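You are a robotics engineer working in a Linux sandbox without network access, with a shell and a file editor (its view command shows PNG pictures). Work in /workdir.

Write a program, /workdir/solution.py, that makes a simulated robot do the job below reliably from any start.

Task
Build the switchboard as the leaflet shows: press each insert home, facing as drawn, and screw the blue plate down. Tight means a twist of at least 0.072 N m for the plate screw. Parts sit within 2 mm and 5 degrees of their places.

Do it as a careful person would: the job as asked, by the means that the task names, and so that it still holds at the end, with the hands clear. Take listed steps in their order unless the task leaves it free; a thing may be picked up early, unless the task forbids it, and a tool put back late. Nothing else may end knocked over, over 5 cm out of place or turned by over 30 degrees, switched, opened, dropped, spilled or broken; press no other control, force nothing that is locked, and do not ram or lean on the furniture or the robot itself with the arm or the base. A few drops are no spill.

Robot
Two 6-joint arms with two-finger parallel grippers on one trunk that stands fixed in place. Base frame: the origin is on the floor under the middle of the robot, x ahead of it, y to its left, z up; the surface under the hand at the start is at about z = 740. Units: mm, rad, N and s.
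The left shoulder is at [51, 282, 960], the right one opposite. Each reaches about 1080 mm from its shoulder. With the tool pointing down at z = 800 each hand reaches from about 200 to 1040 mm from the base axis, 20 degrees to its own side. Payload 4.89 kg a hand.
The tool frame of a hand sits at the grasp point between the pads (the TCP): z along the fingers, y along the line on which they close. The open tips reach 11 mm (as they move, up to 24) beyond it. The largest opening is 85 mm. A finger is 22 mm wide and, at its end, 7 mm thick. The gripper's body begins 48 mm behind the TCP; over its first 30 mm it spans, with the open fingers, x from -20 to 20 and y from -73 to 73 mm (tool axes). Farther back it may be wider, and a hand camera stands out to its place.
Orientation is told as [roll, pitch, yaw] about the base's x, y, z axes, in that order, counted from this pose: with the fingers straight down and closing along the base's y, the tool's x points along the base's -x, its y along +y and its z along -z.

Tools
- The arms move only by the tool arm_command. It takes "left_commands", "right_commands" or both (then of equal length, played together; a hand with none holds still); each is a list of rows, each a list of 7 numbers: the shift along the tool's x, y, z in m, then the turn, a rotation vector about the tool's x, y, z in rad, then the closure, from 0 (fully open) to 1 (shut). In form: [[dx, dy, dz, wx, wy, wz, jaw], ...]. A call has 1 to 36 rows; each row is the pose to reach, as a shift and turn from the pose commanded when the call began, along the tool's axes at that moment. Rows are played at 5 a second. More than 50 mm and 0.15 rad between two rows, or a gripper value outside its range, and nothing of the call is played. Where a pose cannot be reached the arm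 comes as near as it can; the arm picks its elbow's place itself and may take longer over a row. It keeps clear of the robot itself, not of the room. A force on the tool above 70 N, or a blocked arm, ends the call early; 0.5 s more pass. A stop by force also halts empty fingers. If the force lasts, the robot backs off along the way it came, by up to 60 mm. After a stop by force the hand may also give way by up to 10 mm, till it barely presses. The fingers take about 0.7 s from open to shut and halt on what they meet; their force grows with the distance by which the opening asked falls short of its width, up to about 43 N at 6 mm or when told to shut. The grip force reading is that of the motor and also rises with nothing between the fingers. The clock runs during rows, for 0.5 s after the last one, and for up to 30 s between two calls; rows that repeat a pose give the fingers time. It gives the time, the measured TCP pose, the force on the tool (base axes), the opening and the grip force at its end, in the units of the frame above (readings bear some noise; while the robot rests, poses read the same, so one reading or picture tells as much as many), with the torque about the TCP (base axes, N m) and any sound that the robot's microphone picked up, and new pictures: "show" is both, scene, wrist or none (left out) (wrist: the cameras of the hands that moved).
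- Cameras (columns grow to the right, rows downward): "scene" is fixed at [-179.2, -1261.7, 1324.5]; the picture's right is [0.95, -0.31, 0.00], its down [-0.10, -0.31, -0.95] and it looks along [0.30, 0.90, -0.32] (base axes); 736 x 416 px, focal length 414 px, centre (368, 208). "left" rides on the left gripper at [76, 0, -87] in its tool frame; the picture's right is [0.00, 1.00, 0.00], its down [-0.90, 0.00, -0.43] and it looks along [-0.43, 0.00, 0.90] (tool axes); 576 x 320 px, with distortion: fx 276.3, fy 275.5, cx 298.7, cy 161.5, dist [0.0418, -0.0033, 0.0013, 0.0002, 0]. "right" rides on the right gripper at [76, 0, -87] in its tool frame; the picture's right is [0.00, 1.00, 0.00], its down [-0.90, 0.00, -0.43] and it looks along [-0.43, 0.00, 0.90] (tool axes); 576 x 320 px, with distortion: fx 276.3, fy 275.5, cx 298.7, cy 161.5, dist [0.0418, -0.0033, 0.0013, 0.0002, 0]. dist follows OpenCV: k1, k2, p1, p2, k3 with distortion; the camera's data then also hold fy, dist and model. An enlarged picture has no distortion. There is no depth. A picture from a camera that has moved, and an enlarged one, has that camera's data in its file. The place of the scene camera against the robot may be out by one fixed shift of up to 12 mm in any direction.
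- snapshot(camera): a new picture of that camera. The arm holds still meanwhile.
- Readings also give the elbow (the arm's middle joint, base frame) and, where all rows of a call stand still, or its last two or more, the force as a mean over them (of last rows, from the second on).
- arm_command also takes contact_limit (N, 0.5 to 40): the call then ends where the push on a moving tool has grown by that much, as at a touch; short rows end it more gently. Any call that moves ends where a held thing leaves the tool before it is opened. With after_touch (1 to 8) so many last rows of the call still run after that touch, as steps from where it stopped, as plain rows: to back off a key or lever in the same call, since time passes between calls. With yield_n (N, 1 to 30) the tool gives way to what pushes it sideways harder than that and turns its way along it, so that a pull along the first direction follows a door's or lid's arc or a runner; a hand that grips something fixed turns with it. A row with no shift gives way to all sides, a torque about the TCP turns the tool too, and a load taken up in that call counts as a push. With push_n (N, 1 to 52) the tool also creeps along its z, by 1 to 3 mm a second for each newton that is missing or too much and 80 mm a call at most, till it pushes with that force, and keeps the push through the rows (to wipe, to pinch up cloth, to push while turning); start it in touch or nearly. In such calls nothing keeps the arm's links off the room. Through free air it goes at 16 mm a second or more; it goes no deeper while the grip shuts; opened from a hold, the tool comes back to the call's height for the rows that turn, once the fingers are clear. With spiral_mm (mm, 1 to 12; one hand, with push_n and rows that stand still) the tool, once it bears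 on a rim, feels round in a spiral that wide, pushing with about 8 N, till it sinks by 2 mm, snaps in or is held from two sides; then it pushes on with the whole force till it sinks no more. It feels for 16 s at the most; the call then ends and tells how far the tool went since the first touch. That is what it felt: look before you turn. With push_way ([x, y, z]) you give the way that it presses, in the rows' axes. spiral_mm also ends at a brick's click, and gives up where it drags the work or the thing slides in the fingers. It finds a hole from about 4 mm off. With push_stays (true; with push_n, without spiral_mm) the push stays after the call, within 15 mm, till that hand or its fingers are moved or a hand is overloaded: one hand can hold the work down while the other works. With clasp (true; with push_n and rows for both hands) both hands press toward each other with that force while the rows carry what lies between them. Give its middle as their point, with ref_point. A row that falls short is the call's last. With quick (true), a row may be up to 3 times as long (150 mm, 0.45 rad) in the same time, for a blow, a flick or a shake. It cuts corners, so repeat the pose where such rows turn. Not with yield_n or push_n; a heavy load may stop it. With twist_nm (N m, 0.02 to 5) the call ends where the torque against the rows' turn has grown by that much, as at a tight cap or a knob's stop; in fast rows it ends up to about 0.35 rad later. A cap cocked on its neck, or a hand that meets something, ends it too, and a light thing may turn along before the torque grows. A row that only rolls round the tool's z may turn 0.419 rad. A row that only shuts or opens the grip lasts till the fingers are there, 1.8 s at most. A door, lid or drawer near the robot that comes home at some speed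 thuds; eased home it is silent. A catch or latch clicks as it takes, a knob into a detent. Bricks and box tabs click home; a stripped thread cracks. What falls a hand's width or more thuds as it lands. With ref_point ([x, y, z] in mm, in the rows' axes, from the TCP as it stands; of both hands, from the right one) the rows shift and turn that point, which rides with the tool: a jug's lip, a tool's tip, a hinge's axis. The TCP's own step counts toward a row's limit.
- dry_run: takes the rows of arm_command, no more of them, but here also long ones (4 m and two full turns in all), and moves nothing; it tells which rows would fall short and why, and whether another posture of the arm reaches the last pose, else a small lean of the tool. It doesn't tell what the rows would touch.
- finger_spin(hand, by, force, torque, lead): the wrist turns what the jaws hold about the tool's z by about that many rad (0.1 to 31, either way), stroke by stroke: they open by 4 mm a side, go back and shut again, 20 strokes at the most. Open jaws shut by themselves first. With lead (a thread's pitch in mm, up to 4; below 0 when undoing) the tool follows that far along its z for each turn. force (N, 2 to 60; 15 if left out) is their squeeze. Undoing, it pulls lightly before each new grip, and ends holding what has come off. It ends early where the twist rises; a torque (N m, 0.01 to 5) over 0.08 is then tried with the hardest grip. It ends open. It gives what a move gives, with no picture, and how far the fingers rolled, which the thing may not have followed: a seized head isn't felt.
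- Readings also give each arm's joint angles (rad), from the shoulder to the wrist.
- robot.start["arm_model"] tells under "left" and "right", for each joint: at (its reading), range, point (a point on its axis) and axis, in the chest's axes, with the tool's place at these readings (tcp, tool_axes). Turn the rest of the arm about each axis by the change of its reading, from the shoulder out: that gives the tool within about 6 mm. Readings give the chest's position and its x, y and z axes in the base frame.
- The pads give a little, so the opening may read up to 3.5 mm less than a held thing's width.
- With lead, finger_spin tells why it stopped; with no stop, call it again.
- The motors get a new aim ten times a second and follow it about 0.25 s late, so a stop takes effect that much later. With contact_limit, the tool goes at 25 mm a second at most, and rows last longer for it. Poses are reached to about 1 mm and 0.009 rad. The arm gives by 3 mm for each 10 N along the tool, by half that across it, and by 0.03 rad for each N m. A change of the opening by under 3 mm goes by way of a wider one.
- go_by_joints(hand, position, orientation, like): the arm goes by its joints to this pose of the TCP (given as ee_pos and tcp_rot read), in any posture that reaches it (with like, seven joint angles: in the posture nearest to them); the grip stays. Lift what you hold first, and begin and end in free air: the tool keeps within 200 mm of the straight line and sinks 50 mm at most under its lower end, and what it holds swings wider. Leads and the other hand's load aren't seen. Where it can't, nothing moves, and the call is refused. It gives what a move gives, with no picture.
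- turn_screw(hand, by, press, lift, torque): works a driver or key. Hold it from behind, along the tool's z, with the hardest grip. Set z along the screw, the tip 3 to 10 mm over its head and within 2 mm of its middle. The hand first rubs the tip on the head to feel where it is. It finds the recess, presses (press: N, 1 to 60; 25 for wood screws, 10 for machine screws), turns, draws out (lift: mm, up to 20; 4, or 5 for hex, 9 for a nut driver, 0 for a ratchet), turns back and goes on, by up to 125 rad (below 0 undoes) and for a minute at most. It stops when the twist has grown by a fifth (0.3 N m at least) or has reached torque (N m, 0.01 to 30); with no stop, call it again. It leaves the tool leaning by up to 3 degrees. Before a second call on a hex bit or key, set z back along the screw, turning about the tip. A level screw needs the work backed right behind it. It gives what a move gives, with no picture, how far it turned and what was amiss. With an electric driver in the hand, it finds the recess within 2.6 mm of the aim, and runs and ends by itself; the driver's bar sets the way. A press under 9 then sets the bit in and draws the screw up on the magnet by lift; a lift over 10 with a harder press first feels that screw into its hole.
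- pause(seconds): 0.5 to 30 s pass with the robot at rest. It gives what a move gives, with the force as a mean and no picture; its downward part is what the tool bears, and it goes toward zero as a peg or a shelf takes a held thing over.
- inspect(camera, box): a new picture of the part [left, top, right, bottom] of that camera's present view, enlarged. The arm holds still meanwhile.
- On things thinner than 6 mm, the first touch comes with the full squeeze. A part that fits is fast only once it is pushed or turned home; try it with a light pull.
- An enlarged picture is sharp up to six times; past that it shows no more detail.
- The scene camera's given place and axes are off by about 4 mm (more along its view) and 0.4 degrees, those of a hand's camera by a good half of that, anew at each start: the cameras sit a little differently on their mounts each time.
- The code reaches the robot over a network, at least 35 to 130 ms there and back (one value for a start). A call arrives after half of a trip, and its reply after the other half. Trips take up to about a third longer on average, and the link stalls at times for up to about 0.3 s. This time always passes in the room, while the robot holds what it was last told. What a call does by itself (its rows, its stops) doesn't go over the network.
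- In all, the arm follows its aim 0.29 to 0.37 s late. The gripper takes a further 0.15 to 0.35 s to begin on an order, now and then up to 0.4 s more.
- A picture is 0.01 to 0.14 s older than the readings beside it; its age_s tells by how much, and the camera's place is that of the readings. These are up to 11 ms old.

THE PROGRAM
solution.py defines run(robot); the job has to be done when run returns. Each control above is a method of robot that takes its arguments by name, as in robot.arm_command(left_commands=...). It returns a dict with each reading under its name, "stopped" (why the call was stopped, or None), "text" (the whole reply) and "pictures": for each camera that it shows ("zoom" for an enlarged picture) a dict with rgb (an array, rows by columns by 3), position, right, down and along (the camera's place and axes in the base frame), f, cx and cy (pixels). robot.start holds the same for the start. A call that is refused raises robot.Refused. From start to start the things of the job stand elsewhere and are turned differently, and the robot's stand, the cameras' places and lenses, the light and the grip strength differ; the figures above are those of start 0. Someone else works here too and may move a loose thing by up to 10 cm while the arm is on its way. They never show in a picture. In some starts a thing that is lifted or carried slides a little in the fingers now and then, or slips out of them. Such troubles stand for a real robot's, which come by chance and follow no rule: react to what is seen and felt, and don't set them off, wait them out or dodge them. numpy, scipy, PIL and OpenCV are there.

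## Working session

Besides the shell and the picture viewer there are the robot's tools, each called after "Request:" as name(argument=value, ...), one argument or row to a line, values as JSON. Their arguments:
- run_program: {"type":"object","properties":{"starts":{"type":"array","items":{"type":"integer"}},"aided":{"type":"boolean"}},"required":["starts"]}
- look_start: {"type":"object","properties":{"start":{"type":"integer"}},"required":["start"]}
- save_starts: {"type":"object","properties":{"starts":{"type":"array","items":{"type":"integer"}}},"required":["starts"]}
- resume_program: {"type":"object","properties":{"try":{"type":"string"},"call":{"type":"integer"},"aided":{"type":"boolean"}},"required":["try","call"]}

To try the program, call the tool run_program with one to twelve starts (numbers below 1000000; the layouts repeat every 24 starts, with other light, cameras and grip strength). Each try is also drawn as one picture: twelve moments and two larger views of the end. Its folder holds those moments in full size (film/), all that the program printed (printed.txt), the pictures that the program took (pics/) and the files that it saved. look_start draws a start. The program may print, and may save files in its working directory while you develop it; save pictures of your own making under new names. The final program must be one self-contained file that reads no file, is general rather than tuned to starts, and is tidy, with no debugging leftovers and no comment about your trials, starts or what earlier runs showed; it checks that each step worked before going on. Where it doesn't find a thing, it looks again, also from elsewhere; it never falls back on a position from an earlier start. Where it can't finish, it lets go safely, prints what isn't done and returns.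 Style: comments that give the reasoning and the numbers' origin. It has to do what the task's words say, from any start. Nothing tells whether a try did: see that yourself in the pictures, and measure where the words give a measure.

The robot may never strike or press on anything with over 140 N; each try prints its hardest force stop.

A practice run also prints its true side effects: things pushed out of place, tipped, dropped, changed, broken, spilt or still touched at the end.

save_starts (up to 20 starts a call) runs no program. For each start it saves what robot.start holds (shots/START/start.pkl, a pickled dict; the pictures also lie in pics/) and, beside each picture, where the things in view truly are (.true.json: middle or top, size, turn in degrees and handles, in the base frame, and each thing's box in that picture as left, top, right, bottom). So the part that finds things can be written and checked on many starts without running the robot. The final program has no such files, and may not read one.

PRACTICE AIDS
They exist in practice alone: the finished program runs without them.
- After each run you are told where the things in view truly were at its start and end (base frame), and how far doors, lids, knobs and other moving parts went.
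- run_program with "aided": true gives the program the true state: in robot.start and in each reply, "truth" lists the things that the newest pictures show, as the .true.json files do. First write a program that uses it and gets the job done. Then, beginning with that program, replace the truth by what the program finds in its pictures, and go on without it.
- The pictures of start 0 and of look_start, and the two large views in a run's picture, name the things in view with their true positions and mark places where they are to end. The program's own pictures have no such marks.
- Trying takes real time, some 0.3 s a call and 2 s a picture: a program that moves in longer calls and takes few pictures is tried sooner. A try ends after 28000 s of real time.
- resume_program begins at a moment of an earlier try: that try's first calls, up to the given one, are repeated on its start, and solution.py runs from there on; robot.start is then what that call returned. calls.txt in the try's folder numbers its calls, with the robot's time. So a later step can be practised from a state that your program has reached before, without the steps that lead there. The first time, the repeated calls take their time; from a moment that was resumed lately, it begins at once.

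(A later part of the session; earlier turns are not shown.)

```bash
cd /workdir && cat src/35_search.py src/37_bench.py
```

```text
# ----------------------------------------------------------------------------------- search

def bench_colour(rgb):
    """The bare bench's colour at each pixel: the smoothed mean of the bright, plain pixels."""
    small = cv2.resize(rgb, None, fx=0.25, fy=0.25, interpolation=cv2.INTER_AREA)
    light = small.min(2)
    field = np.median(small[light >= 0.7 * np.percentile(light, 90)], 0)
    for spread in 0.3, 0.2:
        ratio = np.log((small + 1) / (field + 1))
        plain = (abs(ratio.mean(2)) < spread) & (np.ptp(ratio, axis=2) < 0.08)
        weight = plain.astype(np.float32)
        field = ((cv2.GaussianBlur(small * weight[..., None], (0, 0), 12) + 0.01 * field)
                 / (cv2.GaussianBlur(weight, (0, 0), 12)[..., None] + 0.01))
    return cv2.resize(field.astype(np.float32), rgb.shape[1::-1]) + 1


def tones(colours):
    """Colours in units where 1 is a plain difference: 35 % in brightness, or 15 % in hue."""
    logs = np.log(np.asarray(colours, np.float32) + 0.15)
    light = logs.mean(-1, keepdims=True)
    return (logs - light) / 0.15 + light / 0.6


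def mismatch(seen, meant):
    """From 0 for like tones up to 1, so that no odd pixel outweighs the others.  Blur and glare
    pale a strong colour, so it may be off by 0.4 of its own distance from the bench's."""
    off, strength = seen - meant, meant - PLAIN
    square = np.einsum("...k,...k", off, off)
    return square / (square + 1 + 0.16 * np.einsum("...k,...k", strength, strength))


PLAIN = tones(BENCH)
FAR = 1e4                                       # the depth where nothing known is in the way


class Evidence:
    """What a view shows beyond the things whose places are known."""

    def __init__(self, view, scene):
        self.view, self.eye = view, view.camera[:3, 3]
        pixels = np.mgrid[0.5:view.height:2, 0.5:view.width:2].transpose(1, 2, 0)[..., ::-1]
        rays = view.rays(pixels.reshape(-1, 2))
        depth, colour, hand = (
            cv2.resize(layer.reshape(*pixels.shape[:2], -1).astype(np.float32),
                       (view.width, view.height), interpolation=cv2.INTER_NEAREST)
            for layer in (*render(scene, self.eye, rays), render(view.blinds, self.eye, rays)[0]))
        # The hand is drawn only roughly, so it is taken to hide 6 px more all round.
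        self.depth = np.minimum(depth, cv2.erode(np.minimum(hand, FAR), np.ones((13, 13))))
        tone = tones(view.rgb / bench_colour(view.rgb))
        colour = cv2.GaussianBlur(colour, (0, 0), 1.0)
        # What is known may lie in a soft shadow, and be 2 px off.
        shaded = tones(0.8 * colour)
        self.odd = np.min([mismatch(tone, tones(colour))]
                          + [mismatch(tone, np.roll(shaded, step, (0, 1)))
                             for step in ((0, 0), (2, 0), (-2, 0), (0, 2), (0, -2))], 0)
        self.news = (tone - tones(colour)) * np.where(depth < FAR, self.odd ** 2, 1)[..., None]
        self.layers = np.dstack([tone, self.odd])

    def read(self, layer, points, within=5.0):
        """A layer's values at points of the room, and which points nothing known hides."""
        pixels = self.view.pixels(points).astype(np.float32)
        depth = cv2.remap(self.depth, pixels, None, cv2.INTER_NEAREST)
        distance = np.sqrt(np.einsum("...k,...k", points - self.eye, points - self.eye))
        return (cv2.remap(layer, pixels, None, cv2.INTER_LINEAR),
                (depth > distance - within) & self.view.inside(pixels))


def grid_of(low, high, step, level):
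    y, x = np.mgrid[low[1]:high[1] + step / 2:step, low[0]:high[0] + step / 2:step]
    return np.dstack([x, y, np.full(x.shape, level)])


def scan(evidence, shape, way, low, high, count, allowed=lambda spots: True):
    """Tries a shape, resting that way, at every place and heading between low and high.

    The views are laid over each other at the height of its top, and compared with the shape
    drawn likewise.  Gives the best poses, each with its correlation.
    """
    box = corners(shape, way)
    step, level = min(shape.size.max() / 24, 4.0), box[:, 2].max()
    if shape is SCREW:                          # its dark shank shows better than its head
        step, level = 1.2, box[:, 2].mean()
    pad = math.ceil((np.linalg.norm(box[:, :2], axis=1).max() + 7) / step)
    margin = np.full(2, pad * step)
    spots = grid_of(-margin, margin, step, level)
    drawn = 0
    for angle in np.arange(6) * math.pi / 3:
        eye = np.append(180 * heading(angle), level + 360)
        rays = (spots - eye).reshape(-1, 3)
        colour = render([(shape, way)], eye, rays / np.linalg.norm(rays, axis=1)[:, None])[1]
        drawn += tones(cv2.GaussianBlur(colour.reshape(spots.shape), (0, 0), 0.8)) / 6
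    window = (abs(spots[..., :2]) < box[:, :2].max(0) + 6).all(2).astype(np.float32)

    spots = grid_of(low - margin, high + margin, step, level)
    picture, seen = np.zeros(spots.shape, np.float32), np.zeros(spots.shape[:2], np.float32)
    for item in evidence:
        news, free = item.read(item.news, spots)
        weight = free * (400 / np.linalg.norm(spots - item.eye, axis=2)) ** 4    # near is sharp
        picture += weight[..., None] * news
        seen += weight
    picture /= seen[..., None] + 0.05
    layers = [*cv2.split(picture), (picture ** 2).sum(2)]

    facings = shape.facings if abs(way[2, 2]) > 0.9 else 1
    yaws = np.arange(0, 2 * math.pi / facings, min(math.pi / 18, 12 / shape.size.max()))
    scores = []
    for yaw in yaws[:1] if shape is SCREW and way[2, 2] > 0.9 else yaws:
        spin = cv2.getRotationMatrix2D((pad, pad), -math.degrees(yaw), 1)
        mask, model = (cv2.warpAffine(layer, spin, window.shape, borderMode=cv2.BORDER_REPLICATE)
                       for layer in (window, drawn))
        mask /= mask.sum()
        model -= np.tensordot(mask, model, 2)
        *means, square = (cv2.matchTemplate(layer, mask, cv2.TM_CCORR) for layer in layers)
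        shared = cv2.matchTemplate(picture, model * mask[..., None], cv2.TM_CCORR)
        scores.append(2 * shared / (square - sum(mean ** 2 for mean in means)
                                    + (mask[..., None] * model ** 2).sum()))
    best, found = np.max(scores, 0) * allowed(spots[pad:-pad, pad:-pad]), []
    while len(found) < count and best.max() > 0.25:
        i, j = np.unravel_index(best.argmax(), best.shape)
        yaw = yaws[np.argmax([score[i, j] for score in scores])]
        found.append((shift(*spots[i + pad, j + pad, :2]) @ turn(z=yaw) @ way, best[i, j]))
        cv2.circle(best, (int(j), int(i)), round(0.45 * shape.size.max() / step), 0, -1)
    return found


@functools.lru_cache(None)
def samples(shape):
    """Patches of a shape's surface: places, normals, tones when level and upright, and areas."""
    step = math.sqrt(shape.size @ np.roll(shape.size, 1)) / 18          # about 650 patches
    centre, rows = shape.size * UP / 2, []
    for axis, side in itertools.product(range(3), (-1, 1)):
        normal, u, v = np.roll(np.diag(shape.size), -axis, 0)
        normal = side * normal / shape.size[axis]
        counts = np.array([max(2, round(norm(edge) / step)) for edge in (u, v)])
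        shares = (np.array(list(np.ndindex(*counts))) + 0.5) / counts - 0.5
        eye = centre + 1e5 * normal
        rays = (centre + shares @ [u, v] - eye) / 1e5
        depths, colours = shape.cast(eye, rays, normal)
        rows += [[*(eye + ray * depth), *normal, *tones(colour), *tones(colour * SIDE_LIGHT),
                  norm(u) * norm(v) / counts.prod()]
                 for ray, depth, colour in zip(rays, depths, colours) if depth < np.inf]
    rows = np.array(rows, np.float32)
    # Small marks tell the shapes apart, so a rare colour counts for more.
    _, colour, count = np.unique(rows[:, 6:9], axis=0, return_inverse=True, return_counts=True)
    rows[:, 12] *= np.minimum(np.sqrt(count.max() / count), 4)[colour.ravel()]
    return np.split(rows, [3, 6, 9, 12], 1)


def gains(evidence, shape, poses):
    """For many poses: how much of what is odd in the views the shape's patches would explain."""
    points, normals, level, upright, area = samples(shape)
    poses = poses.astype(np.float32)
    spots = points @ poses[:, :3, :3].transpose(0, 2, 1) + poses[:, None, :3, 3]
    meant = upright + np.clip(poses[:, 2, :3] @ normals.T, 0, 1)[..., None] * (level - upright)
    total = 0
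    for item in evidence:
        layers, free = item.read(item.layers, spots, 3.0)
        sight = np.einsum("nk,nkj->nj", item.eye - poses[:, :3, 3], poses[:, :3, :3])
        facing = np.maximum(sight @ normals.T, 0) / np.linalg.norm(sight, axis=1)[:, None]
        total += ((layers[..., 3] - mismatch(layers[..., :3], meant)) * facing * free) @ area[:, 0]
    return total


def breed(evidence, shape, spots, chance):
    """Finds a thing that may lie anyhow on others, near one of the spots.

    Of many random poses the best ones, no two alike, are kept and varied ever less.
    """
    size, centre = shape.size.max(), shift(z=shape.size[2] / 2)
    ways = np.array(resting(shape)) @ centre
    poses = ways[chance.integers(len(ways), size=3000)]
    spin = Rotation.from_rotvec(np.outer(chance.uniform(-math.pi, math.pi, len(poses)), UP))
    poses[:, :3, :3] = spin.as_matrix() @ poses[:, :3, :3]
    poses[:, :3, 3] += spots[chance.integers(len(spots), size=len(poses))]
    for vary, count in zip(np.geomspace(1, 0.08, 12), np.geomspace(50, 5, 12)):
        noise = vary * chance.normal(size=(len(poses), 6))
        noise[::30] = 0
        poses[:, :3, 3] += noise[:, :3] * size / 8
        noise[:, 3:] *= min(0.3, 15 / size)
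        poses[:, :3, :3] = Rotation.from_rotvec(noise[:, 3:]).as_matrix() @ poses[:, :3, :3]
        rest, best = poses[np.argsort(-gains(evidence, shape, poses @ inverse(centre)))], []
        while len(rest) and len(best) < count:
            best.append(rest[0])
            rest = rest[(np.linalg.norm((rest - rest[0])[:, :3, 3], axis=1) > size / 3)
                        | (np.einsum("nij,ij->n", rest[:, :3, :3], rest[0, :3, :3]) < 2.6)]
        poses = np.repeat(best, 30, 0)
    return list(best @ inverse(centre))


def is_flat(shape):
    return shape.size[0] == BASE.size[0]


def resting(shape):
    """The ways that a shape can rest on a level face, over the origin; the first is upright."""
    if is_flat(shape):
        return [np.eye(4)]
    if shape is SCREW:                          # it lies on the rims of its head and of its tip
        return [np.eye(4), shift(z=3.7) @ turn(y=math.pi / 2 - 0.15) @ shift(z=-shape.size[2] / 2)]
    size = np.minimum(shape.size, [99, 99, CAP])
    turns = [np.eye(4), turn(y=math.pi / 2), turn(x=math.pi / 2), turn(y=math.pi)]
    return [shift(z=abs(way[2, :3]) @ size / 2) @ way @ shift(z=-size[2] / 2) for way in turns]


def twins(shape, pose):
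    """The pose, and those in which the shape fills the same room but shows other marks."""
    if shape is SCREW:
        return [pose]
    count = (4 if shape.size[0] == shape.size[1] else 2) // shape.facings
    poses = [pose @ turn(z=2 * math.pi * k / count) for k in range(count)]
    if pose[2, 2] < 0.7:
        poses += [pose @ shift(z=min(shape.size[2], CAP)) @ turn(y=math.pi) for pose in poses]
    return poses


def tilt_of(pose):
    return math.acos(min(1.0, pose[2, 2]))


def is_level(shape, pose):
    """Whether a pose is one of those in which a thing rests on the bench itself."""
    return any(abs(way[2, 3] + TABLE - pose[2, 3]) < 5 and abs(way[2, 2] - pose[2, 2]) < 1e-6
               for way in resting(shape))


def leeway(shape, pose, loose=False):
    """How far a thing may be off its pose.  One view tells the distance of a small thing only
    to 2 mm, so its height and tilt are kept unless it is to be fitted loose."""
    spin = 0.0 if shape is SCREW and tilt_of(pose) < 0.1 else 1.0
    if loose:
        return 30, 30, 6, 0.2, 0.2, spin
    return 30, 30, 0.7 if is_flat(shape) else 0.05, 0, 0, spin


def recognise(views, shape, pose, others, reach):
    """Fits a shape near a pose, in all the ways that it may face.  Gives pose and grade."""
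    views = [view for view in views if view.inside(view.pixels(middle(shape, pose)))]
    loose = len(views) > 1 and not is_level(shape, pose)
    freedom = leeway(shape, pose, loose)
    swing = freedom[5] * min(0.2, 2 * reach / shape.size.max())
    judge = mildly if shape is SCREW else strictly
    return max((fit(views, shape, sweep(views, shape, twin, reach, swing, others), freedom,
                    (4, 2.5, 1.2, 0.6)[not loose:], others, judge=judge)
                for twin in twins(shape, pose)), key=lambda result: result[1])


# ---------------------------------------------------------------------------- the bench's map

def disc(radius):
    return cv2.getStructuringElement(cv2.MORPH_ELLIPSE, (2 * round(radius) + 1,) * 2)


class Bench:
    """A map of the bench: where it is bare, and how high what else stands there may be."""

    CELL, LOW, HIGH = 2.0, np.array([100.0, -1000.0]), np.array([1500.0, 1000.0])
    SMALL, TALL = 28.0, 275.0                   # heights taken for small things, and for a leaflet

    def __init__(self):
        self.grid = grid_of(self.LOW, self.HIGH, self.CELL, TABLE)
        self.bare = np.zeros(self.grid.shape[:2], np.uint8)
        self.open = self.bare == 0              # where there is mostly bare bench near by
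        self.clutter = np.full(self.bare.shape, TABLE, np.float32)

    def cells(self, points):
        return np.rint((points[..., :2] - self.LOW) / self.CELL).astype(np.int32)

    def under(self, layer, points):
        cells = self.cells(points).clip(0, np.array(layer.shape[::-1]) - 1)
        return layer[cells[..., 1], cells[..., 0]]

    def grown(self, layer, by):
        """The layer spread by that many mm; below 0 it shrinks."""
        return (cv2.dilate if by > 0 else cv2.erode)(layer, disc(abs(by) / self.CELL))

    def heights(self, scene):
        """The height of the known things in each cell."""
        pieces = [carry(pose, list(itertools.product(*box.T)))
                  for shape, pose in scene for box in shape.boxes()]
        layer = np.full(self.bare.shape, TABLE, np.float32)
        for piece in sorted(pieces, key=lambda piece: piece[:, 2].max()):
            cv2.fillConvexPoly(layer, cv2.convexHull(self.cells(piece)), piece[:, 2].max())
        return layer

    def learn(self, evidence, scene):
        """Takes as bare what most views show so; the known things are kept apart."""
        plain, seen = np.zeros((2, *self.bare.shape))
        for item in evidence:
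            odd, free = item.read(cv2.dilate(item.odd, disc(1)), self.grid)
            plain += free & (odd < 0.4)
            seen += free
        known = self.grown((self.heights(scene) > TABLE).astype(np.uint8), 12)
        taken, mixed = (plain <= seen / 2) * (1 - known), (plain < seen) * (1 - known)
        # White paper looks like the bench, but its print shifts from view to view.  So what is
        # odd in any view is joined over gaps of 50 mm; if 110 mm across, it is a large thing.
        joined = self.grown(self.grown(taken | mixed, 25), -25) * (1 - known)
        large = self.grown(self.grown(joined, -55), 80) * joined
        self.bare = 1 - (taken | large)
        self.open = (cv2.blur(np.float32(taken), (20, 20)) < 0.3) & (self.grown(large, -40) == 0)
        # A mat or the floor is odd in all views.  Other large things at the back are taken for
        # leaflets, which have a blank rim 25 mm wide and lean back at 70 degrees.
        flat = self.grown(self.grown((plain == 0) * (seen > 0) * (1 - known), -40), 70)
        upright = self.grown(self.grown(joined * (1 - flat), -50), 75) * joined * (1 - flat)
        upright = self.grown(self.grown(upright, 60), -35)
        columns = np.nonzero(known)[1]
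        upright[:, :round(columns.mean())] = 0
        upright[:, columns.max() + round(150 / self.CELL):] = 1         # there may be a wall
        upright *= np.cumsum(known[:, ::-1], 1)[:, ::-1] == 0           # none before a part
        rise = 2.75 * self.CELL * np.cumsum(np.maximum.accumulate(upright, 1), 1)
        self.clutter = TABLE + np.clip(rise, self.SMALL * (1 - self.bare), self.TALL)

    def free_spots(self, scene, room):
        """Places with at least that much bare bench all round, 40 mm apart, and their room."""
        free = self.bare * (np.maximum(self.heights(scene), self.clutter) <= TABLE)
        space = cv2.distanceTransform(free, cv2.DIST_L2, 5)[::20, ::20] * self.CELL
        return self.grid[::20, ::20][space > room], space[space > room]
```

```bash
cd /workdir && cat src/40_arm.py src/42_place.py
```

```text
# -------------------------------------------------------------------------------------- arms

class Trouble(Exception):
    """A step did not work out; the text says what was seen or felt."""


def heading(angle):
    return np.array([math.cos(angle), math.sin(angle)])


def leaning(lean):
    """The turn that makes the fingers point that way off straight down; its length is the angle."""
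    return turn(lean[1], -lean[0], 0)


def tool_pose(point, yaw, lean=(0.0, 0.0)):
    return shift(*point) @ leaning(lean) @ turn(z=yaw) @ DOWN


def lean_of(pose):
    level = pose[:2, 2]
    return level * math.atan2(norm(level), -pose[2, 2]) / max(norm(level), 1e-9)


@functools.lru_cache(None)
def hand_points(opening):
    """Points all over the hand, in the tool's frame; closer together toward the finger tips."""
    body = [[-20, -73, -78, 20, 73, -48], [-42, -45, -190, 42, 45, -78],
            [20, -45, -125, 102, 45, -72]]     # the task's figures; last, the camera
    points = []
    for box in [*finger_shape(opening).blocks[:, :6], *body]:
        low, high = np.reshape(box, (2, 3))
        step = np.interp(tip_depth(opening) - high[2], [0, 70], [4, 22])
        counts = np.ceil((high - low) / step).astype(int)
        shares = np.array(list(np.ndindex(*counts + 1))) / counts
        points.append(low + (high - low) * shares[(shares % 1 == 0).any(1)])
    return np.vstack(points)


class Arm:
    """One arm with its gripper and camera."""

    STRIDE, SWING = 45.0, 0.14                  # of a row; the robot takes 50 mm and 0.15 rad
    JOINT = 50 * np.array([[*heading(k * math.pi / 4), -0.7] for k in range(8)] + [[0, 0, -1.1]])

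    def __init__(self, robot, side):
        self.robot, self.side = robot, side
        model = robot.start["arm_model"][side]
        point, axis = np.array(model["point"]), np.array(model["axis"])
        self.foot = point[0] + robot.start["chest position"]
        # Lengths from the robot's own model: upper arm and forearm, the wrist's sideways
        # offset, its short link, and the way from its middle to the TCP.
        links = [point[3] - point[1], point[4] - point[3]]
        self.span = sum(norm(link - axis[1] * (link @ axis[1])) for link in links)
        self.offset = (point[6] - point[0]) @ axis[1]
        self.link = abs((point[6] - point[4]) @ axis[5])
        self.hand = abs((model["tcp"] - point[5]) @ axis[6])
        self.roll_limit = model["range"][6][1]
        sign = np.sign(self.foot[1])            # parked, it is out of the other arm's way
        self.parked = tool_pose([400, 700 * sign, TABLE + 340], 0.6 * sign)

        self.bias = np.zeros(3)                 # added to its readings, see calibrate
        self.fix = np.eye(4)                    # from the camera's stated place to its true one
        self.asked = 85.0                       # the opening asked of the fingers
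        self.load = self.held = None            # the thing held, and its pose in the tool's frame
        self.width = 0.0                        # its width between the pads
        self.read(robot.start)
        picture = robot.start["pictures"][side]
        self.lens = picture["f"], np.array([picture["cx"], picture["cy"]])
        self.frame = np.array(picture["rgb"].shape[1::-1])
        self.mount = inverse(self.pose) @ camera_pose(picture)

    def read(self, reply):
        self.pose = shift(*self.bias + reply[self.side + "_ee_pos"])
        self.pose[:3, :3] = (Rotation.from_euler("xyz", reply[self.side + "_tcp_rot"]).as_matrix()
                             @ DOWN[:3, :3])
        self.opening = reply[self.side + "_gripper_width"]
        self.force = np.array(reply[self.side + "_ft_force"])
        self.stopped, self.text = reply["stopped"] or "", reply["text"]

    # ---- reach

    def bearing(self, point):
        return math.atan2(point[1] - self.foot[1], point[0] - self.foot[0])

    def posture(self, pose):
        """For a pose of the tool: the length that the arm has to spare, its bearing, the roll of
        its wrist, and the places of the wrist's three joints."""
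        wrist = carry(pose, [0, 0, -self.hand])
        sideways = self.offset / max(norm((wrist - self.foot)[:2]), abs(self.offset))
        bearing = self.bearing(wrist) - math.asin(sideways)
        (x, y, z), (c, s) = pose[:3, 2], heading(bearing)
        link = np.array([-z * c, -z * s, x * c + y * s])
        link /= max(norm(link), 1e-9)
        bend = wrist - self.link * link
        end = bend - self.offset * np.array([-s, c, 0])
        roll = math.atan2(-link @ pose[:3, 1], -link @ pose[:3, 0])
        return self.span - norm(end - self.foot), bearing, roll, np.array([wrist, bend, end])

    def reaches(self, pose, spare=6.0):
        """With under 6 mm to spare the elbow is within 0.25 rad of straight."""
        left, _, roll, _ = self.posture(pose)
        return left > spare and abs(roll) < self.roll_limit - 0.06

    def drawn_in(self, pose):
        """The pose, moved toward the arm's foot as far as it is beyond reach."""
        for _ in range(6):
            left, bearing, _, _ = self.posture(pose)
            pose = shift(*min(left - 2, 0) * heading(bearing)) @ pose
        return pose

    def body(self, pose, opening):
        """Points on the hand and under the wrist's joints."""
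        joints = self.posture(pose)[3][:, None] + self.JOINT
        return np.vstack([carry(pose, hand_points(round(opening))), *joints])

    def angles(self, pose):
        """Yaw and lean of a pose; the yaw is counted the way that the wrist can go."""
        lean = lean_of(pose)
        yaw = yaw_of(leaning(-lean) @ pose)
        _, bearing, roll, _ = self.posture(pose)
        return bearing + roll + wrap(yaw - bearing - roll), lean

    # ---- moves

    def play(self, poses, openings=None, **options):
        """Plays poses as rows.  They count from where the tool is, so misses do not add up."""
        back, rows = inverse(self.pose), []
        for pose, self.asked in zip(poses, openings or [self.asked] * len(poses)):
            step = back @ pose
            rows.append([*map(float, step[:3, 3] / 1000), *map(float, rotation_of(step)),
                         float(np.clip(1 - self.asked / 85, 0, 1))])
        try:
            self.read(self.robot.arm_command(**{self.side + "_commands": rows}, **options))
        except self.robot.Refused as refusal:
            raise Trouble(f"a move was refused ({refusal})") from refusal
        if self.load:
            self.load.pose = self.pose @ self.held
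            if "left the tool" in self.stopped or self.opening < self.width / 2:
                self.load = None
                raise Trouble("it left the fingers")

    def path(self, start, goal, stride=STRIDE):
        (yaw0, lean0), (yaw1, lean1) = self.angles(start), self.angles(goal)
        count = max(1, math.ceil(max(gap(start, goal)[0] / stride,
                                     (abs(yaw1 - yaw0) + norm(lean1 - lean0)) / self.SWING)))
        return [tool_pose(start[:3, 3] + k * (goal - start)[:3, 3], yaw0 + k * (yaw1 - yaw0),
                          lean0 + k * (lean1 - lean0)) for k in np.arange(1, count + 1) / count]

    def move(self, *goals, stride=STRIDE, rest=1, **options):
        """Goes through the goals in straight lines, then rests for some rows."""
        poses = [pose for a, b in zip((self.pose, *goals), goals)
                 for pose in self.path(a, b, stride)] + [goals[-1]] * rest
        while poses:
            poses[:1] = self.path(self.pose, poses[0], self.STRIDE + 4)
            # A call turns by less than half a turn, where a rotation vector would flip over.
            count = 1
            while count < min(36, len(poses)) and gap(self.pose, poses[count])[1] < 2.6:
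                count += 1
            self.play(poses[:count], **options)
            if self.stopped or gap(self.pose, poses[count - 1])[0] > 15:
                raise Trouble(f"the {self.side} arm stopped short ({self.stopped})")
            del poses[:count]

    def creep(self, goal):
        """A slow move near things, which ends at a touch."""
        self.move(goal, stride=5.0, contact_limit=8.0)

    def rise(self, height):
        self.move(self.drawn_in(shift(z=height) @ self.pose), stride=15.0)

    def servo(self, goal, within, swing, tries=6):
        """A move misses by up to 1 mm.  Short ones take that out; they overshoot, hence 0.7."""
        for _ in range(tries):
            way, spin = (goal - self.pose)[:3, 3], rotation_of(goal @ inverse(self.pose))
            if norm(way[:2]) < within and abs(way[2]) < 0.7 and abs(spin[2]) < swing:
                break
            change = np.append(0.7 * way, np.clip(spin * [0.3, 0.3, 0.7], -0.08, 0.08))
            self.play([nudged(self.pose, change, np.eye(3), self.pose[:3, 3])] * 2)

    def push(self, force, rows, **options):
        """Creeps straight down till it bears with that force, for so many rows."""
        self.play([self.pose] * rows, push_n=force, push_way=list(map(float, -self.pose[2, :3])),
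                  **options)

    def grip(self, opening):
        self.play([self.pose] * 3, [opening] * 3)

    def release(self, play):
        """Takes the push off (the arm gives 0.3 mm a newton), then opens by play."""
        self.move(shift(z=0.3 * np.clip(self.force[2] - 1, 0, 25)) @ self.pose)
        self.load = None
        self.grip(self.width + play)

    # ---- camera

    def aim(self, point, bearing, slant, distance):
        """The tool's pose that has the camera see point from that distance, along a line with
        that bearing and slant from straight down.  The point is 0.1 rad off the picture's
        middle, away from the fingers."""
        own_slant = math.acos(self.mount[2, 2])
        line = np.append(math.sin(slant) * heading(bearing), -math.cos(slant))
        pose = tool_pose(point - distance * line, bearing,
                         (slant + 0.1 - own_slant) * heading(bearing))
        return pose @ shift(*-self.mount[:3, 3])

    def look(self, points=None, margin=6.0):
        """An enlarged picture that holds the points, or the whole view; it has no distortion."""
        box = [0, 0, *self.frame]
        if points is not None:
            local = carry(inverse(self.pose @ self.mount @ self.fix), points)
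            pixels = self.lens[1] + self.lens[0] * local[:, :2] / np.maximum(local[:, 2:], 20)
            edge = margin * self.lens[0] / max(local[:, 2].mean(), 20)
            low = np.clip(pixels.min(0) - edge, 0, self.frame - 20)
            high = np.clip(pixels.max(0) + edge, low + 20, self.frame)
            box = [*low, *high]
        reply = self.robot.inspect(camera=self.side, box=[int(value) for value in box])
        in_hand = [(finger_shape(self.opening), np.eye(4))]
        if self.load and points is None:
            in_hand.append((self.load.shape, self.held))
        return self.place(View(reply["pictures"]["zoom"], in_hand))

    def place(self, view):
        stated = shift(*self.bias) @ view.stated
        return view.place(stated @ self.fix, stated @ inverse(self.mount))

    def calibrate(self, views, pose):
        """Finds the camera's true place on the hand from views of the base from all round.

        Gives the base's pose as this arm measures it.
        """
        # The task gives the mount's error as about 2.5 mm and 0.004 rad, more along the view.
        freedom = np.array([20, 20, 3, 0, 0, 0.2, 4, 4, 8, 0.005, 0.005, 0.005, 0.3])
        change = np.zeros(len(freedom))
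        guesses = [sweep([view], BASE, pose, 12, 0.05) for view in views]

        def unpack(change):
            change = change * freedom
            self.fix = shift(*change[6:9]) @ turn(*change[9:12])
            for view in views:
                self.place(view)
            return nudged(pose, change, np.eye(3), pose[:3, 3])

        def misses(change):
            moved, blur = unpack(change), change[12] * freedom[12]
            return np.concatenate([edge.weight * (edge.misses(moved) - blur) for edge in edges]
                                  + [0.5 * change])

        for reach in 4.0, 2.0, 1.0:
            edges = [Edges(view, BASE, guess).match(reach) for view, guess in zip(views, guesses)]
            change = least_squares(misses, change, loss="soft_l1", f_scale=0.3, max_nfev=25).x
            guesses = [unpack(change)] * len(views)
        return guesses[0]

    def agree(self, measured, agreed):
        """Shifts the readings, so that both arms tell the same place for one point."""
        self.bias = self.bias + agreed - measured
        self.pose = shift(*agreed - measured) @ self.pose


# ------------------------------------------------------------------- looking and getting about

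class Thing:
    """A loose thing.  While its place is not known, pose tells where to look first."""

    def __init__(self, shape, pose, known=True):
        self.shape, self.pose, self.known = shape, pose, known


class Workplace:
    """What is known of the bench, and how the arms get about and look there."""

    SURE, LIKELY, FAINT = 0.65, 0.45, 0.3       # grades; wrong shapes seldom get over 0.4
    HEADROOM = 10.0                             # kept between a travelling hand and all else

    def __init__(self, robot):
        self.arms = Arm(robot, "right"), Arm(robot, "left")
        self.busy = self.arms[0]                # one arm works at a time, the other is parked
        self.bench = Bench()
        self.chance = np.random.default_rng(0)
        self.base = None                        # the base's pose
        self.fitted = []                        # shapes with their seats in the base's frame
        self.loose = []

    def board(self):
        if self.base is None:
            return []
        return [(BASE, self.base)] + [(shape, self.base @ seat) for shape, seat in self.fitted]

    def scene(self, without=None):
        return self.board() + [(thing.shape, thing.pose) for thing in self.loose
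                               if thing.known and thing is not without]

    # ---- getting about

    def skyline(self):
        """The height to keep over, 12 mm wide of things; a stray insert may stand anywhere."""
        heights = np.maximum(self.bench.heights(self.scene()), self.bench.clutter)
        return self.bench.grown(np.maximum(heights, TABLE + REGULATOR.size[2]), 12) + self.HEADROOM

    def sunk(self, points, layer):
        """How far the points lie under a layer of heights, at the most."""
        return float((self.bench.under(layer, points) - points[:, 2]).max())

    def route(self, arm, goal):
        """Goes up, over what is in the way, and down.  Under the skyline it feels its way."""
        skyline, goal = self.skyline(), arm.drawn_in(goal)
        poses, lifts = [arm.pose, *arm.path(arm.pose, goal, 30.0)], []
        for pose in poses:
            points = arm.body(pose, max(arm.opening, arm.asked))
            if arm.load:
                points = np.vstack([points, carry(pose @ arm.held, arm.load.shape.points)])
            lifts.append(max(0.0, self.sunk(points, skyline)))
        levels = np.array([pose[2, 3] for pose in poses]) + lifts
        levels = np.minimum(np.maximum.accumulate(levels),
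                            np.maximum.accumulate(levels[::-1])[::-1])
        poses = [arm.drawn_in(shift(z=level - pose[2, 3]) @ pose)
                 for pose, level in zip(poses, levels)]
        # The arm lags and would cut the first corner, so it waits there for two rows.
        arm.move(*poses[:1] * (2 if lifts[0] else 0), *poses, stride=40.0, rest=2)
        if lifts[-1] > self.HEADROOM / 2:
            arm.creep(goal)
        elif lifts[-1]:
            arm.move(goal)

    def park(self, arm):
        if gap(arm.pose, arm.parked)[0] > 30:
            self.route(arm, arm.parked)

    def travel(self, arm, goal):
        self.park(self.arms[arm is self.arms[0]])
        self.busy = arm
        self.route(arm, goal)

    def nearest(self, point):
        """The arm to look at a point with: the one at work, unless it is a long way for it."""
        return min(self.arms, key=lambda arm: max(norm((point - arm.foot)[:2]), 900)
                   - 40 * (arm is self.busy))

    # ---- looking

    def views_of(self, arm, point, sights, box=None):
        """Pictures of a point.  A sight is the turn from the arm's bearing, slant and distance.

        A sight that is out of reach or too near to something is swung toward the arm.
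        """
        skyline, views, outward = self.skyline(), [], arm.bearing(point)
        if not arm.load:
            arm.asked = 85.0                    # wide open, the fingers leave the middle free
        for angle, slant, distance in sights:
            for swing in np.arange(0, 1, 0.08):
                pose = (shift(*point) @ leaning(swing * heading(outward)) @ shift(*-point)
                        @ arm.aim(point, outward + angle, slant, distance))
                if arm.reaches(pose, 10) and self.sunk(arm.body(pose, 85), skyline) <= 0:
                    self.travel(arm, pose)
                    views.append(arm.look(box, 20))
                    break
        return views

    def overview(self, arm, x, y, distance):
        point = np.array([x, y, TABLE])
        return self.views_of(arm, point, [(-arm.bearing(point), 0.2, distance)])

    def board_shape(self):
        """The base with all that is in it, as one shape."""
        board = Shape("board", BASE.size)
        for shape, seat in (BASE, np.eye(4)), *self.fitted:
            board.merge(shape, seat[:3, 3])
        return board

    def track_board(self, views, reach=6.0):
        """Each push shifts the board a little, so its pose is taken anew.  Tells if it shows."""
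        board, others = self.board_shape(), self.scene()[len(self.board()):]
        pose = sweep(views, board, self.base, reach, reach / 80, others)
        pose, grade = fit(views, board, pose, (3, 3, 0.7, 0, 0, 0.03), others=others)
        if grade > self.LIKELY:
            self.base = pose
        return grade > self.LIKELY

    def find_board(self, arm):
        """Looks for the board from high up, from one place after the other."""
        board = self.board_shape()
        for y, x in itertools.product((-100, -400, 200, -650, 450), (760, 1000, 520)):
            for view in self.overview(arm, x, y, 450):
                places = scan([Evidence(view, [])], board, shift(z=TABLE),
                              np.array([x - 250, y - 350]), np.array([x + 300, y + 350]), 8)
                found = [recognise([view], board, pose, [], 12) for pose, _ in places]
                pose, grade = max(found, key=lambda result: result[1], default=(None, 0))
                if grade > self.SURE:
                    self.base = pose
                    return
        raise Trouble("the wooden base was not found")

    def measure(self, thing):
        """Looks at a thing from close by; from all round unless it stands upright."""
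        shape, pose = thing.shape, thing.pose
        upright = is_level(shape, pose) and tilt_of(pose) < 0.1
        sights = [(angle, 0.35 if upright else 0.5, max(190, 1.1 * shape.size.max()))
                  for angle in ((-0.8, 0.8) if upright else (-2.3, -0.8, 0.8, 2.3))]
        point = middle(shape, pose)
        views = self.views_of(self.nearest(point), point, sights, corners(shape, pose))
        if not views:
            return 0.0
        thing.pose, grade = recognise(views, shape, pose, self.scene(thing), 7)
        return grade * self.is_vacant(thing)

    def is_vacant(self, thing):
        """Whether the thing, less a skin of 3 mm, is clear of the bench and of known things."""
        core = []
        for low, high in thing.shape.boxes():
            if high[2] - low[2] > 1:
                skin = np.minimum(3, (high - low) / 2)
                core += itertools.product(*np.linspace(low + skin, high - skin, 3).T)
        core = carry(thing.pose, core)
        for shape, pose in self.scene(thing):
            points, boxes = carry(inverse(pose), core)[:, None], shape.boxes()
            if ((points > boxes[:, 0]) & (points < boxes[:, 1])).all(2).any():
                return False
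        return core[:, 2].min() > TABLE - 1.5

    def guesses(self, views, shape, point):
        """Poses near a point where the views may show a shape, lying anyhow; the best first."""
        scene, low, high = self.scene(), point[:2] - 150, point[:2] + 150
        evidence = [Evidence(view, scene) for view in views]
        poses = [pose for way in resting(shape)
                 for pose, _ in scan(evidence, shape, shift(z=TABLE) @ way, low, high, 2,
                                     lambda spots: self.bench.under(self.bench.open, spots))]
        # It may also lean on other things or lie on the board, where something odd shows.
        spots = grid_of(low, high, 3.0, TABLE)
        spots[..., 2] = self.bench.under(self.bench.grown(self.bench.heights(scene), 4), spots)
        odd, free = np.array([item.read(item.odd, spots + UP * shape.size.min() / 2)
                              for item in evidence]).transpose(1, 0, 2, 3)
        spots = spots[((odd * free).sum(0) > 0.5 * free.sum(0) + 0.1)
                      & (self.bench.under(self.bench.bare, spots) > 0)]
        if len(spots):
            poses += breed(evidence, shape, spots, self.chance)
        found = [recognise(views, shape, pose, scene, 4) for pose in poses]
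        found = [(pose, grade) for pose, grade in found
                 if grade > self.FAINT and self.is_vacant(Thing(shape, pose))]
        if not found:
            return []
        gain = gains(evidence, shape, np.array([pose for pose, _ in found]))
        # Edges and colours count alike; a level pose is likelier than a tilted one.
        worth = [grade + 0.7 * share + 0.1 * is_level(shape, pose)
                 for (pose, grade), share in zip(found, gain / abs(gain).max())]
        return [found[k][0] for k in np.argsort(worth)[::-1] if gain[k] > 0]

    def seek(self, thing):
        """Looks for a thing where it was last, then farther and farther round."""
        shape, last = thing.shape, middle(thing.shape, thing.pose) * [1, 1, 0] + TABLE * UP
        points = grid_of(last[:2] - 880, last[:2] + 880, 220, TABLE).reshape(-1, 3)
        near_bare = self.bench.grown(self.bench.bare * (self.bench.clutter <= TABLE), 80)
        points = [point for point in points if self.bench.under(near_bare, point)]
        for point in [last] + sorted(points, key=lambda point: norm(point - last))[:20]:
            first = self.chance.uniform(-0.5, 0.5)
            views = self.views_of(self.nearest(point), point + 15 * UP,
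                                  [(first + angle, 0.35, 290) for angle in (-1.9, 0, 1.9)])
            if not views:
                continue
            self.track_board(views)
            best, tried = (self.LIKELY, None), []
            for pose in self.guesses(views, shape, point):
                if len(tried) < 3 and best[0] < self.SURE and all(
                        gap(pose, other)[0] > 4 for other in tried):
                    tried.append(pose)
                    guess = Thing(shape, pose)
                    best = max(best, (self.measure(guess), guess.pose), key=lambda pair: pair[0])
            if best[1] is not None:
                thing.pose, thing.known = best[1], True
                return
        raise Trouble("it was not found on the bench")

    # ---- the first look round

    def calibrate(self, arm):
        """Five views of the base tell where the camera sits, and where this arm has the base."""
        sights = (0, 0.1, 240), (0, 0.55, 200), (1.5, 0.3, 270), (2.6, 0.15, 230), (-1.5, 0.3, 270)
        for _ in range(3):
            views = self.views_of(arm, carry(self.base, [0, 0, RIM]), sights,
                                  corners(BASE, self.base))
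            if len(views) > 2:
                pose, grade = recognise(views, BASE, arm.calibrate(views, self.base), [], 1)
                if grade > self.SURE:
                    if arm is self.arms[0]:
                        self.base = on_table(*pose[:2, 3], yaw_of(pose))
                    arm.agree(pose[:3, 3], self.base[:3, 3])
                    return
            arm.fix = np.eye(4)
            self.find_board(arm)
        raise Trouble(f"the {arm.side} camera got no good views of the base")

    def survey(self):
        """Finds the board, maps the bench round it, and finds the loose things."""
        self.find_board(self.arms[0])
        views = []
        # A view from 400 mm holds 300 by 500 mm sharply enough; eight of them overlap well.
        for arm, rows in zip(self.arms, ((-20, -270), (230, 480))):
            self.calibrate(arm)
            for x, y in (-110, rows[0]), (170, rows[0]), (170, rows[1]), (-110, rows[1]):
                views += self.overview(arm, *self.base[:2, 3] + (x, y), 400)
        wanted = collections.Counter([PLATE] + [shape for shape, _ in INSERTS] + [SCREW] * 4)
        low, high = self.base[:2, 3] - (300, 480), self.base[:2, 3] + (400, 620)
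        for kinds in [shape for shape in wanted if shape is not SCREW], [SCREW]:
            evidence = [Evidence(view, self.scene()) for view in views]
            allowed = self.bench.open & (self.bench.grown(self.bench.heights(self.scene()), 10)
                                         <= TABLE)
            guesses = []
            for shape in kinds:
                for pose, likeness in scan(evidence, shape, shift(z=TABLE), low, high,
                                           2 * wanted[shape] + 4,
                                           lambda spots: self.bench.under(allowed, spots)):
                    pose, grade = recognise(views, shape, pose, self.scene(), 4)
                    guesses.append((grade + likeness, grade, Thing(shape, pose)))
            guesses.sort(key=lambda guess: -guess[0])
            # What is plain from afar is taken at once.  The rest, and the screws, which are a
            # few pixels wide from there, get a close look once the map tells the way.
            for close in False, True:
                for _, grade, thing in guesses:
                    if wanted[thing.shape] and self.is_vacant(thing) and thing not in self.loose:
                        if (self.measure(thing) > self.LIKELY if close and grade > self.FAINT
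                                else grade > self.SURE and thing.shape is not SCREW):
                            self.loose.append(thing)
                            wanted[thing.shape] -= 1
                self.learn(views)
        self.loose += [Thing(shape, self.base, False) for shape in wanted.elements()]

    def learn(self, views):
        scene = self.scene()
        self.bench.learn([Evidence(view, scene) for view in views], scene)
```

```bash
cd /workdir && cat src/45_plan.py
```

```text
# ------------------------------------------------------------------------------------- grasps

Grasp = collections.namedtuple("Grasp", "tool width toll")     # tool: in the thing's own frame
Plan = collections.namedtuple("Plan", "cost arm thing pose grasp seat spot")

PAD = 11.0                                      # half a finger's width
PLAY = 8.0                                      # the fingers come in this much wider than a thing
# Width between the pads and height of the finger tips on a thing that is put in place.  The
# tips then stay 2.5 mm over the base's rim, the fuse base and the plate; on a screw they reach
# 2.5 mm under its head, from where it cannot be squeezed out.
GRIPS = collections.defaultdict(lambda: (WIDE, RIM - FLOOR + 2.5), {
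    BRIDGE: (31.8, CAP - FUSE_FLOOR + 3.5), PLATE: (RIB, SHEET + 2.5), SCREW: (9.0, SHANK - 2.5)})


def grasp_at(frame, lean, side, width, depth=0.0, aside=0.0, toll=0.0):
    """A grasp that closes along the frame's y and leans about it, the tips depth past its origin."""
    return Grasp(frame @ turn(y=lean) @ shift(x=aside) @ turn(z=side) @ DOWN
                 @ shift(z=depth - tip_depth(width)), width, toll)


@functools.lru_cache(None)
def final_grasps(shape):
    """Grasps that fit in the board.  Leaning gives 4 mm more reach for each degree."""
    width, low = GRIPS[shape]
    grasps = []
    for lean, side in itertools.product(np.arange(-3, 4) / 10, (0, math.pi)):
        # A screw's flat head is taken near the lower corner of a leaning pad.
        aside = np.clip(-40 * lean, -8, 8) if shape is SCREW else 0.0
        frame = shift(x=aside, z=low + PAD * abs(math.sin(lean)))
        grasps.append(grasp_at(frame, lean, side, width))
    return grasps


@functools.lru_cache(None)
def other_grasps(shape):
    """Grasps from any side, to fetch a thing nearer or to stand it up."""
    if shape is PLATE:
        return []
    if shape is SCREW:                          # a lying head, by the pad's corner at the bench
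        return [grasp_at(shift(z=SHANK + 1.75), lean, side, 9.0, 2.5, math.copysign(9.5, lean))
                for lean in (-0.6, -0.45, 0.45, 0.6) for side in (0, math.pi)]
    grasps = []
    for across, lean in itertools.product((np.eye(4), turn(z=math.pi / 2), turn(x=math.pi / 2)),
                                          np.arange(36) * math.pi / 18):
        length, width, height = shape.size @ abs(across[:3, :3])
        skin = 0.5 / max(abs(math.sin(lean)) / length, abs(math.cos(lean)) / height)
        grasps += [grasp_at(shift(z=shape.size[2] / 2) @ across, lean, side, width, depth,
                            toll=0.03 * (5 - depth))
                   for side in (0, math.pi) for depth in (5, 0, 7 - skin)]
    return grasps


def guises(shape, pose):
    """The poses that cannot be told from this one."""
    count = 24 if shape is SCREW else shape.facings
    return [pose @ turn(z=2 * math.pi * k / count) for k in range(count)]


def facings(shape, seat, grasp, slack):
    """The ways in which a thing that is held so may sit in its seat."""
    if shape is not SCREW:
        return guises(shape, seat)
    # The nearest insert's corner is 13.7 and 9.7 mm from a hole.  Upright fingers clear it when
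    # they close across that line; leaning ones when they point outward.
    outward = math.atan2(math.copysign(9.7, seat[1, 3]), math.copysign(13.7, seat[0, 3]))
    seats = []
    for pose in guises(shape, shift(*seat[:3, 3]) @ turn(z=outward)):
        tool = pose @ grasp.tool
        lean = lean_of(tool)
        if (lean @ heading(outward) > 0 if norm(lean) > 0.01
                else abs(tool[:2, 1] @ heading(outward)) < slack):
            seats.append(pose)
    return seats


class Planner(Workplace):
    """Chooses arm and grasp.  Costs are such that setting a thing down on the way counts 2."""

    RELAY = 2.0
    UPRIGHTING = 7.0                            # a relay with the hand leaning far, both ways

    def hazards(self, thing=None):
        """Layers of heights, with the cost of each mm that the hand would sink into them."""
        layers = [(0.1, self.bench.clutter)]    # only guessed
        if thing:
            heights = self.bench.heights(self.scene(thing))
            layers += [(3.0, heights), (0.03, self.bench.grown(heights, 4))]
        return layers

    def strain(self, arm, tool, grasp, hazards):
        """The cost of having the hand at a pose."""
        lean = norm(lean_of(tool))
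        if lean > 1.0 or abs(tool[2, 1]) > 0.6 or not arm.reaches(tool):
            return math.inf
        spare, _, roll, _ = arm.posture(shift(z=50) @ tool)
        points = arm.body(tool, grasp.width + PLAY)
        return (2 * lean + 3 * abs(tool[2, 1]) + 0.1 * abs(roll) + 0.2 * max(0, 4 - spare)
                + sum(rate * max(0, self.sunk(points, layer)) for rate, layer in hazards))

    def endings(self, shape, seats, swings=(0.0,), slack=0.3):
        """For each arm and final grasp, the cheapest seat; the hand must be able to swing there."""
        hazards, plans = self.hazards(), []
        for arm, grasp in itertools.product(self.arms, final_grasps(shape)):
            options = [Plan(max(self.strain(arm, self.base @ pose @ turn(z=swing) @ grasp.tool,
                                            grasp, hazards) for swing in swings),
                            arm, None, None, grasp, pose, None)
                       for seat in seats for pose in facings(shape, seat, grasp, slack)]
            plans.append(min(options, key=lambda plan: plan.cost))
        plans.sort(key=lambda plan: plan.cost + 0.15 * (plan.arm is not self.busy))
        if plans[0].cost == math.inf:
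            raise Trouble("no arm reaches its place")
        return plans

    def spots_for(self, thing, finisher):
        """Free places for a thing with their costs: near, roomy and in the finisher's reach."""
        spots, room = self.bench.free_spots(self.scene(thing), norm(thing.shape.size[:2]) / 2 + 10)

        def distance(point):
            return np.linalg.norm((spots - point)[:, :2], axis=1)

        costs = (0.001 * (distance(thing.pose[:3, 3]) + distance(self.base[:3, 3]))
                 + 0.02 * np.maximum(distance(finisher.foot) - 870, 0)
                 + 0.02 * np.maximum(norm(thing.shape.size[:2]) / 2 + 45 - room, 0))
        return [(costs[k], spots[k]) for k in np.argsort(costs)]

    def resting_place(self, arm, shape, grasp, spots, hazards):
        """The cheapest pose in which the hand can leave a thing on the bench, and its cost."""
        ways = [(self.UPRIGHTING * round(1 - way[2, 2]), way @ turn(z=half))
                for way in resting(shape) for half in (0, math.pi)[:1 + (abs(way[2, 2]) < 0.5)]]
        spots = [(cost, spot) for cost, spot in spots if norm((spot - arm.foot)[:2]) < 940][:8]
        best = math.inf, None
        for toll, way in ways:
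            tool = way @ grasp.tool
            for (cost, spot), yaw in itertools.product(spots, np.arange(12) * math.pi / 6):
                if cost + toll + 2 * norm(lean_of(tool)) < best[0] and tool[2, 2] < -0.5:
                    place = shift(*spot) @ turn(z=yaw)
                    total = cost + toll + self.strain(arm, place @ tool, grasp, hazards)
                    best = min(best, (total, place @ way), key=lambda pair: pair[0])
        return best

    def plan(self, shape, seats, whim):
        """The cheapest next move for a thing of that shape: to a seat, or to a better place.

        whim varies the costs, so that a move that has failed is not simply repeated.
        """
        endings = self.endings(shape, seats)
        best = Plan(math.inf, *[None] * 6)
        things = {thing: self.hazards(thing) for thing in self.loose if thing.shape is shape}

        def picks(thing, arm, grasp):
            toll = grasp.toll + 0.3 * (arm is not self.busy) + whim * self.chance.random()
            return min((Plan(toll + self.strain(arm, pose @ grasp.tool, grasp, things[thing]),
                             arm, thing, pose, grasp, None, None)
                        for pose in guises(shape, thing.pose)), key=lambda plan: plan.cost)

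        for thing, ending in itertools.product(things, endings):
            if ending.cost < best.cost:
                plan = picks(thing, ending.arm, ending.grasp)
                if plan.cost + ending.cost < best.cost:
                    best = plan._replace(cost=plan.cost + ending.cost, seat=ending.seat)
        rest = self.RELAY + endings[0].cost
        for thing in things if rest < best.cost else []:
            spots = self.spots_for(thing, endings[0].arm)
            for plan in sorted((picks(thing, arm, grasp) for arm in self.arms
                                for grasp in final_grasps(shape) + other_grasps(shape)),
                               key=lambda plan: plan.cost):
                if plan.cost + rest < best.cost:
                    cost, spot = self.resting_place(plan.arm, shape, plan.grasp, spots,
                                                    things[thing])
                    if plan.cost + rest + cost < best.cost:
                        best = plan._replace(cost=plan.cost + rest + cost, spot=spot)
        if best.arm is None:
            raise Trouble("no arm can get at it")
        return best
```

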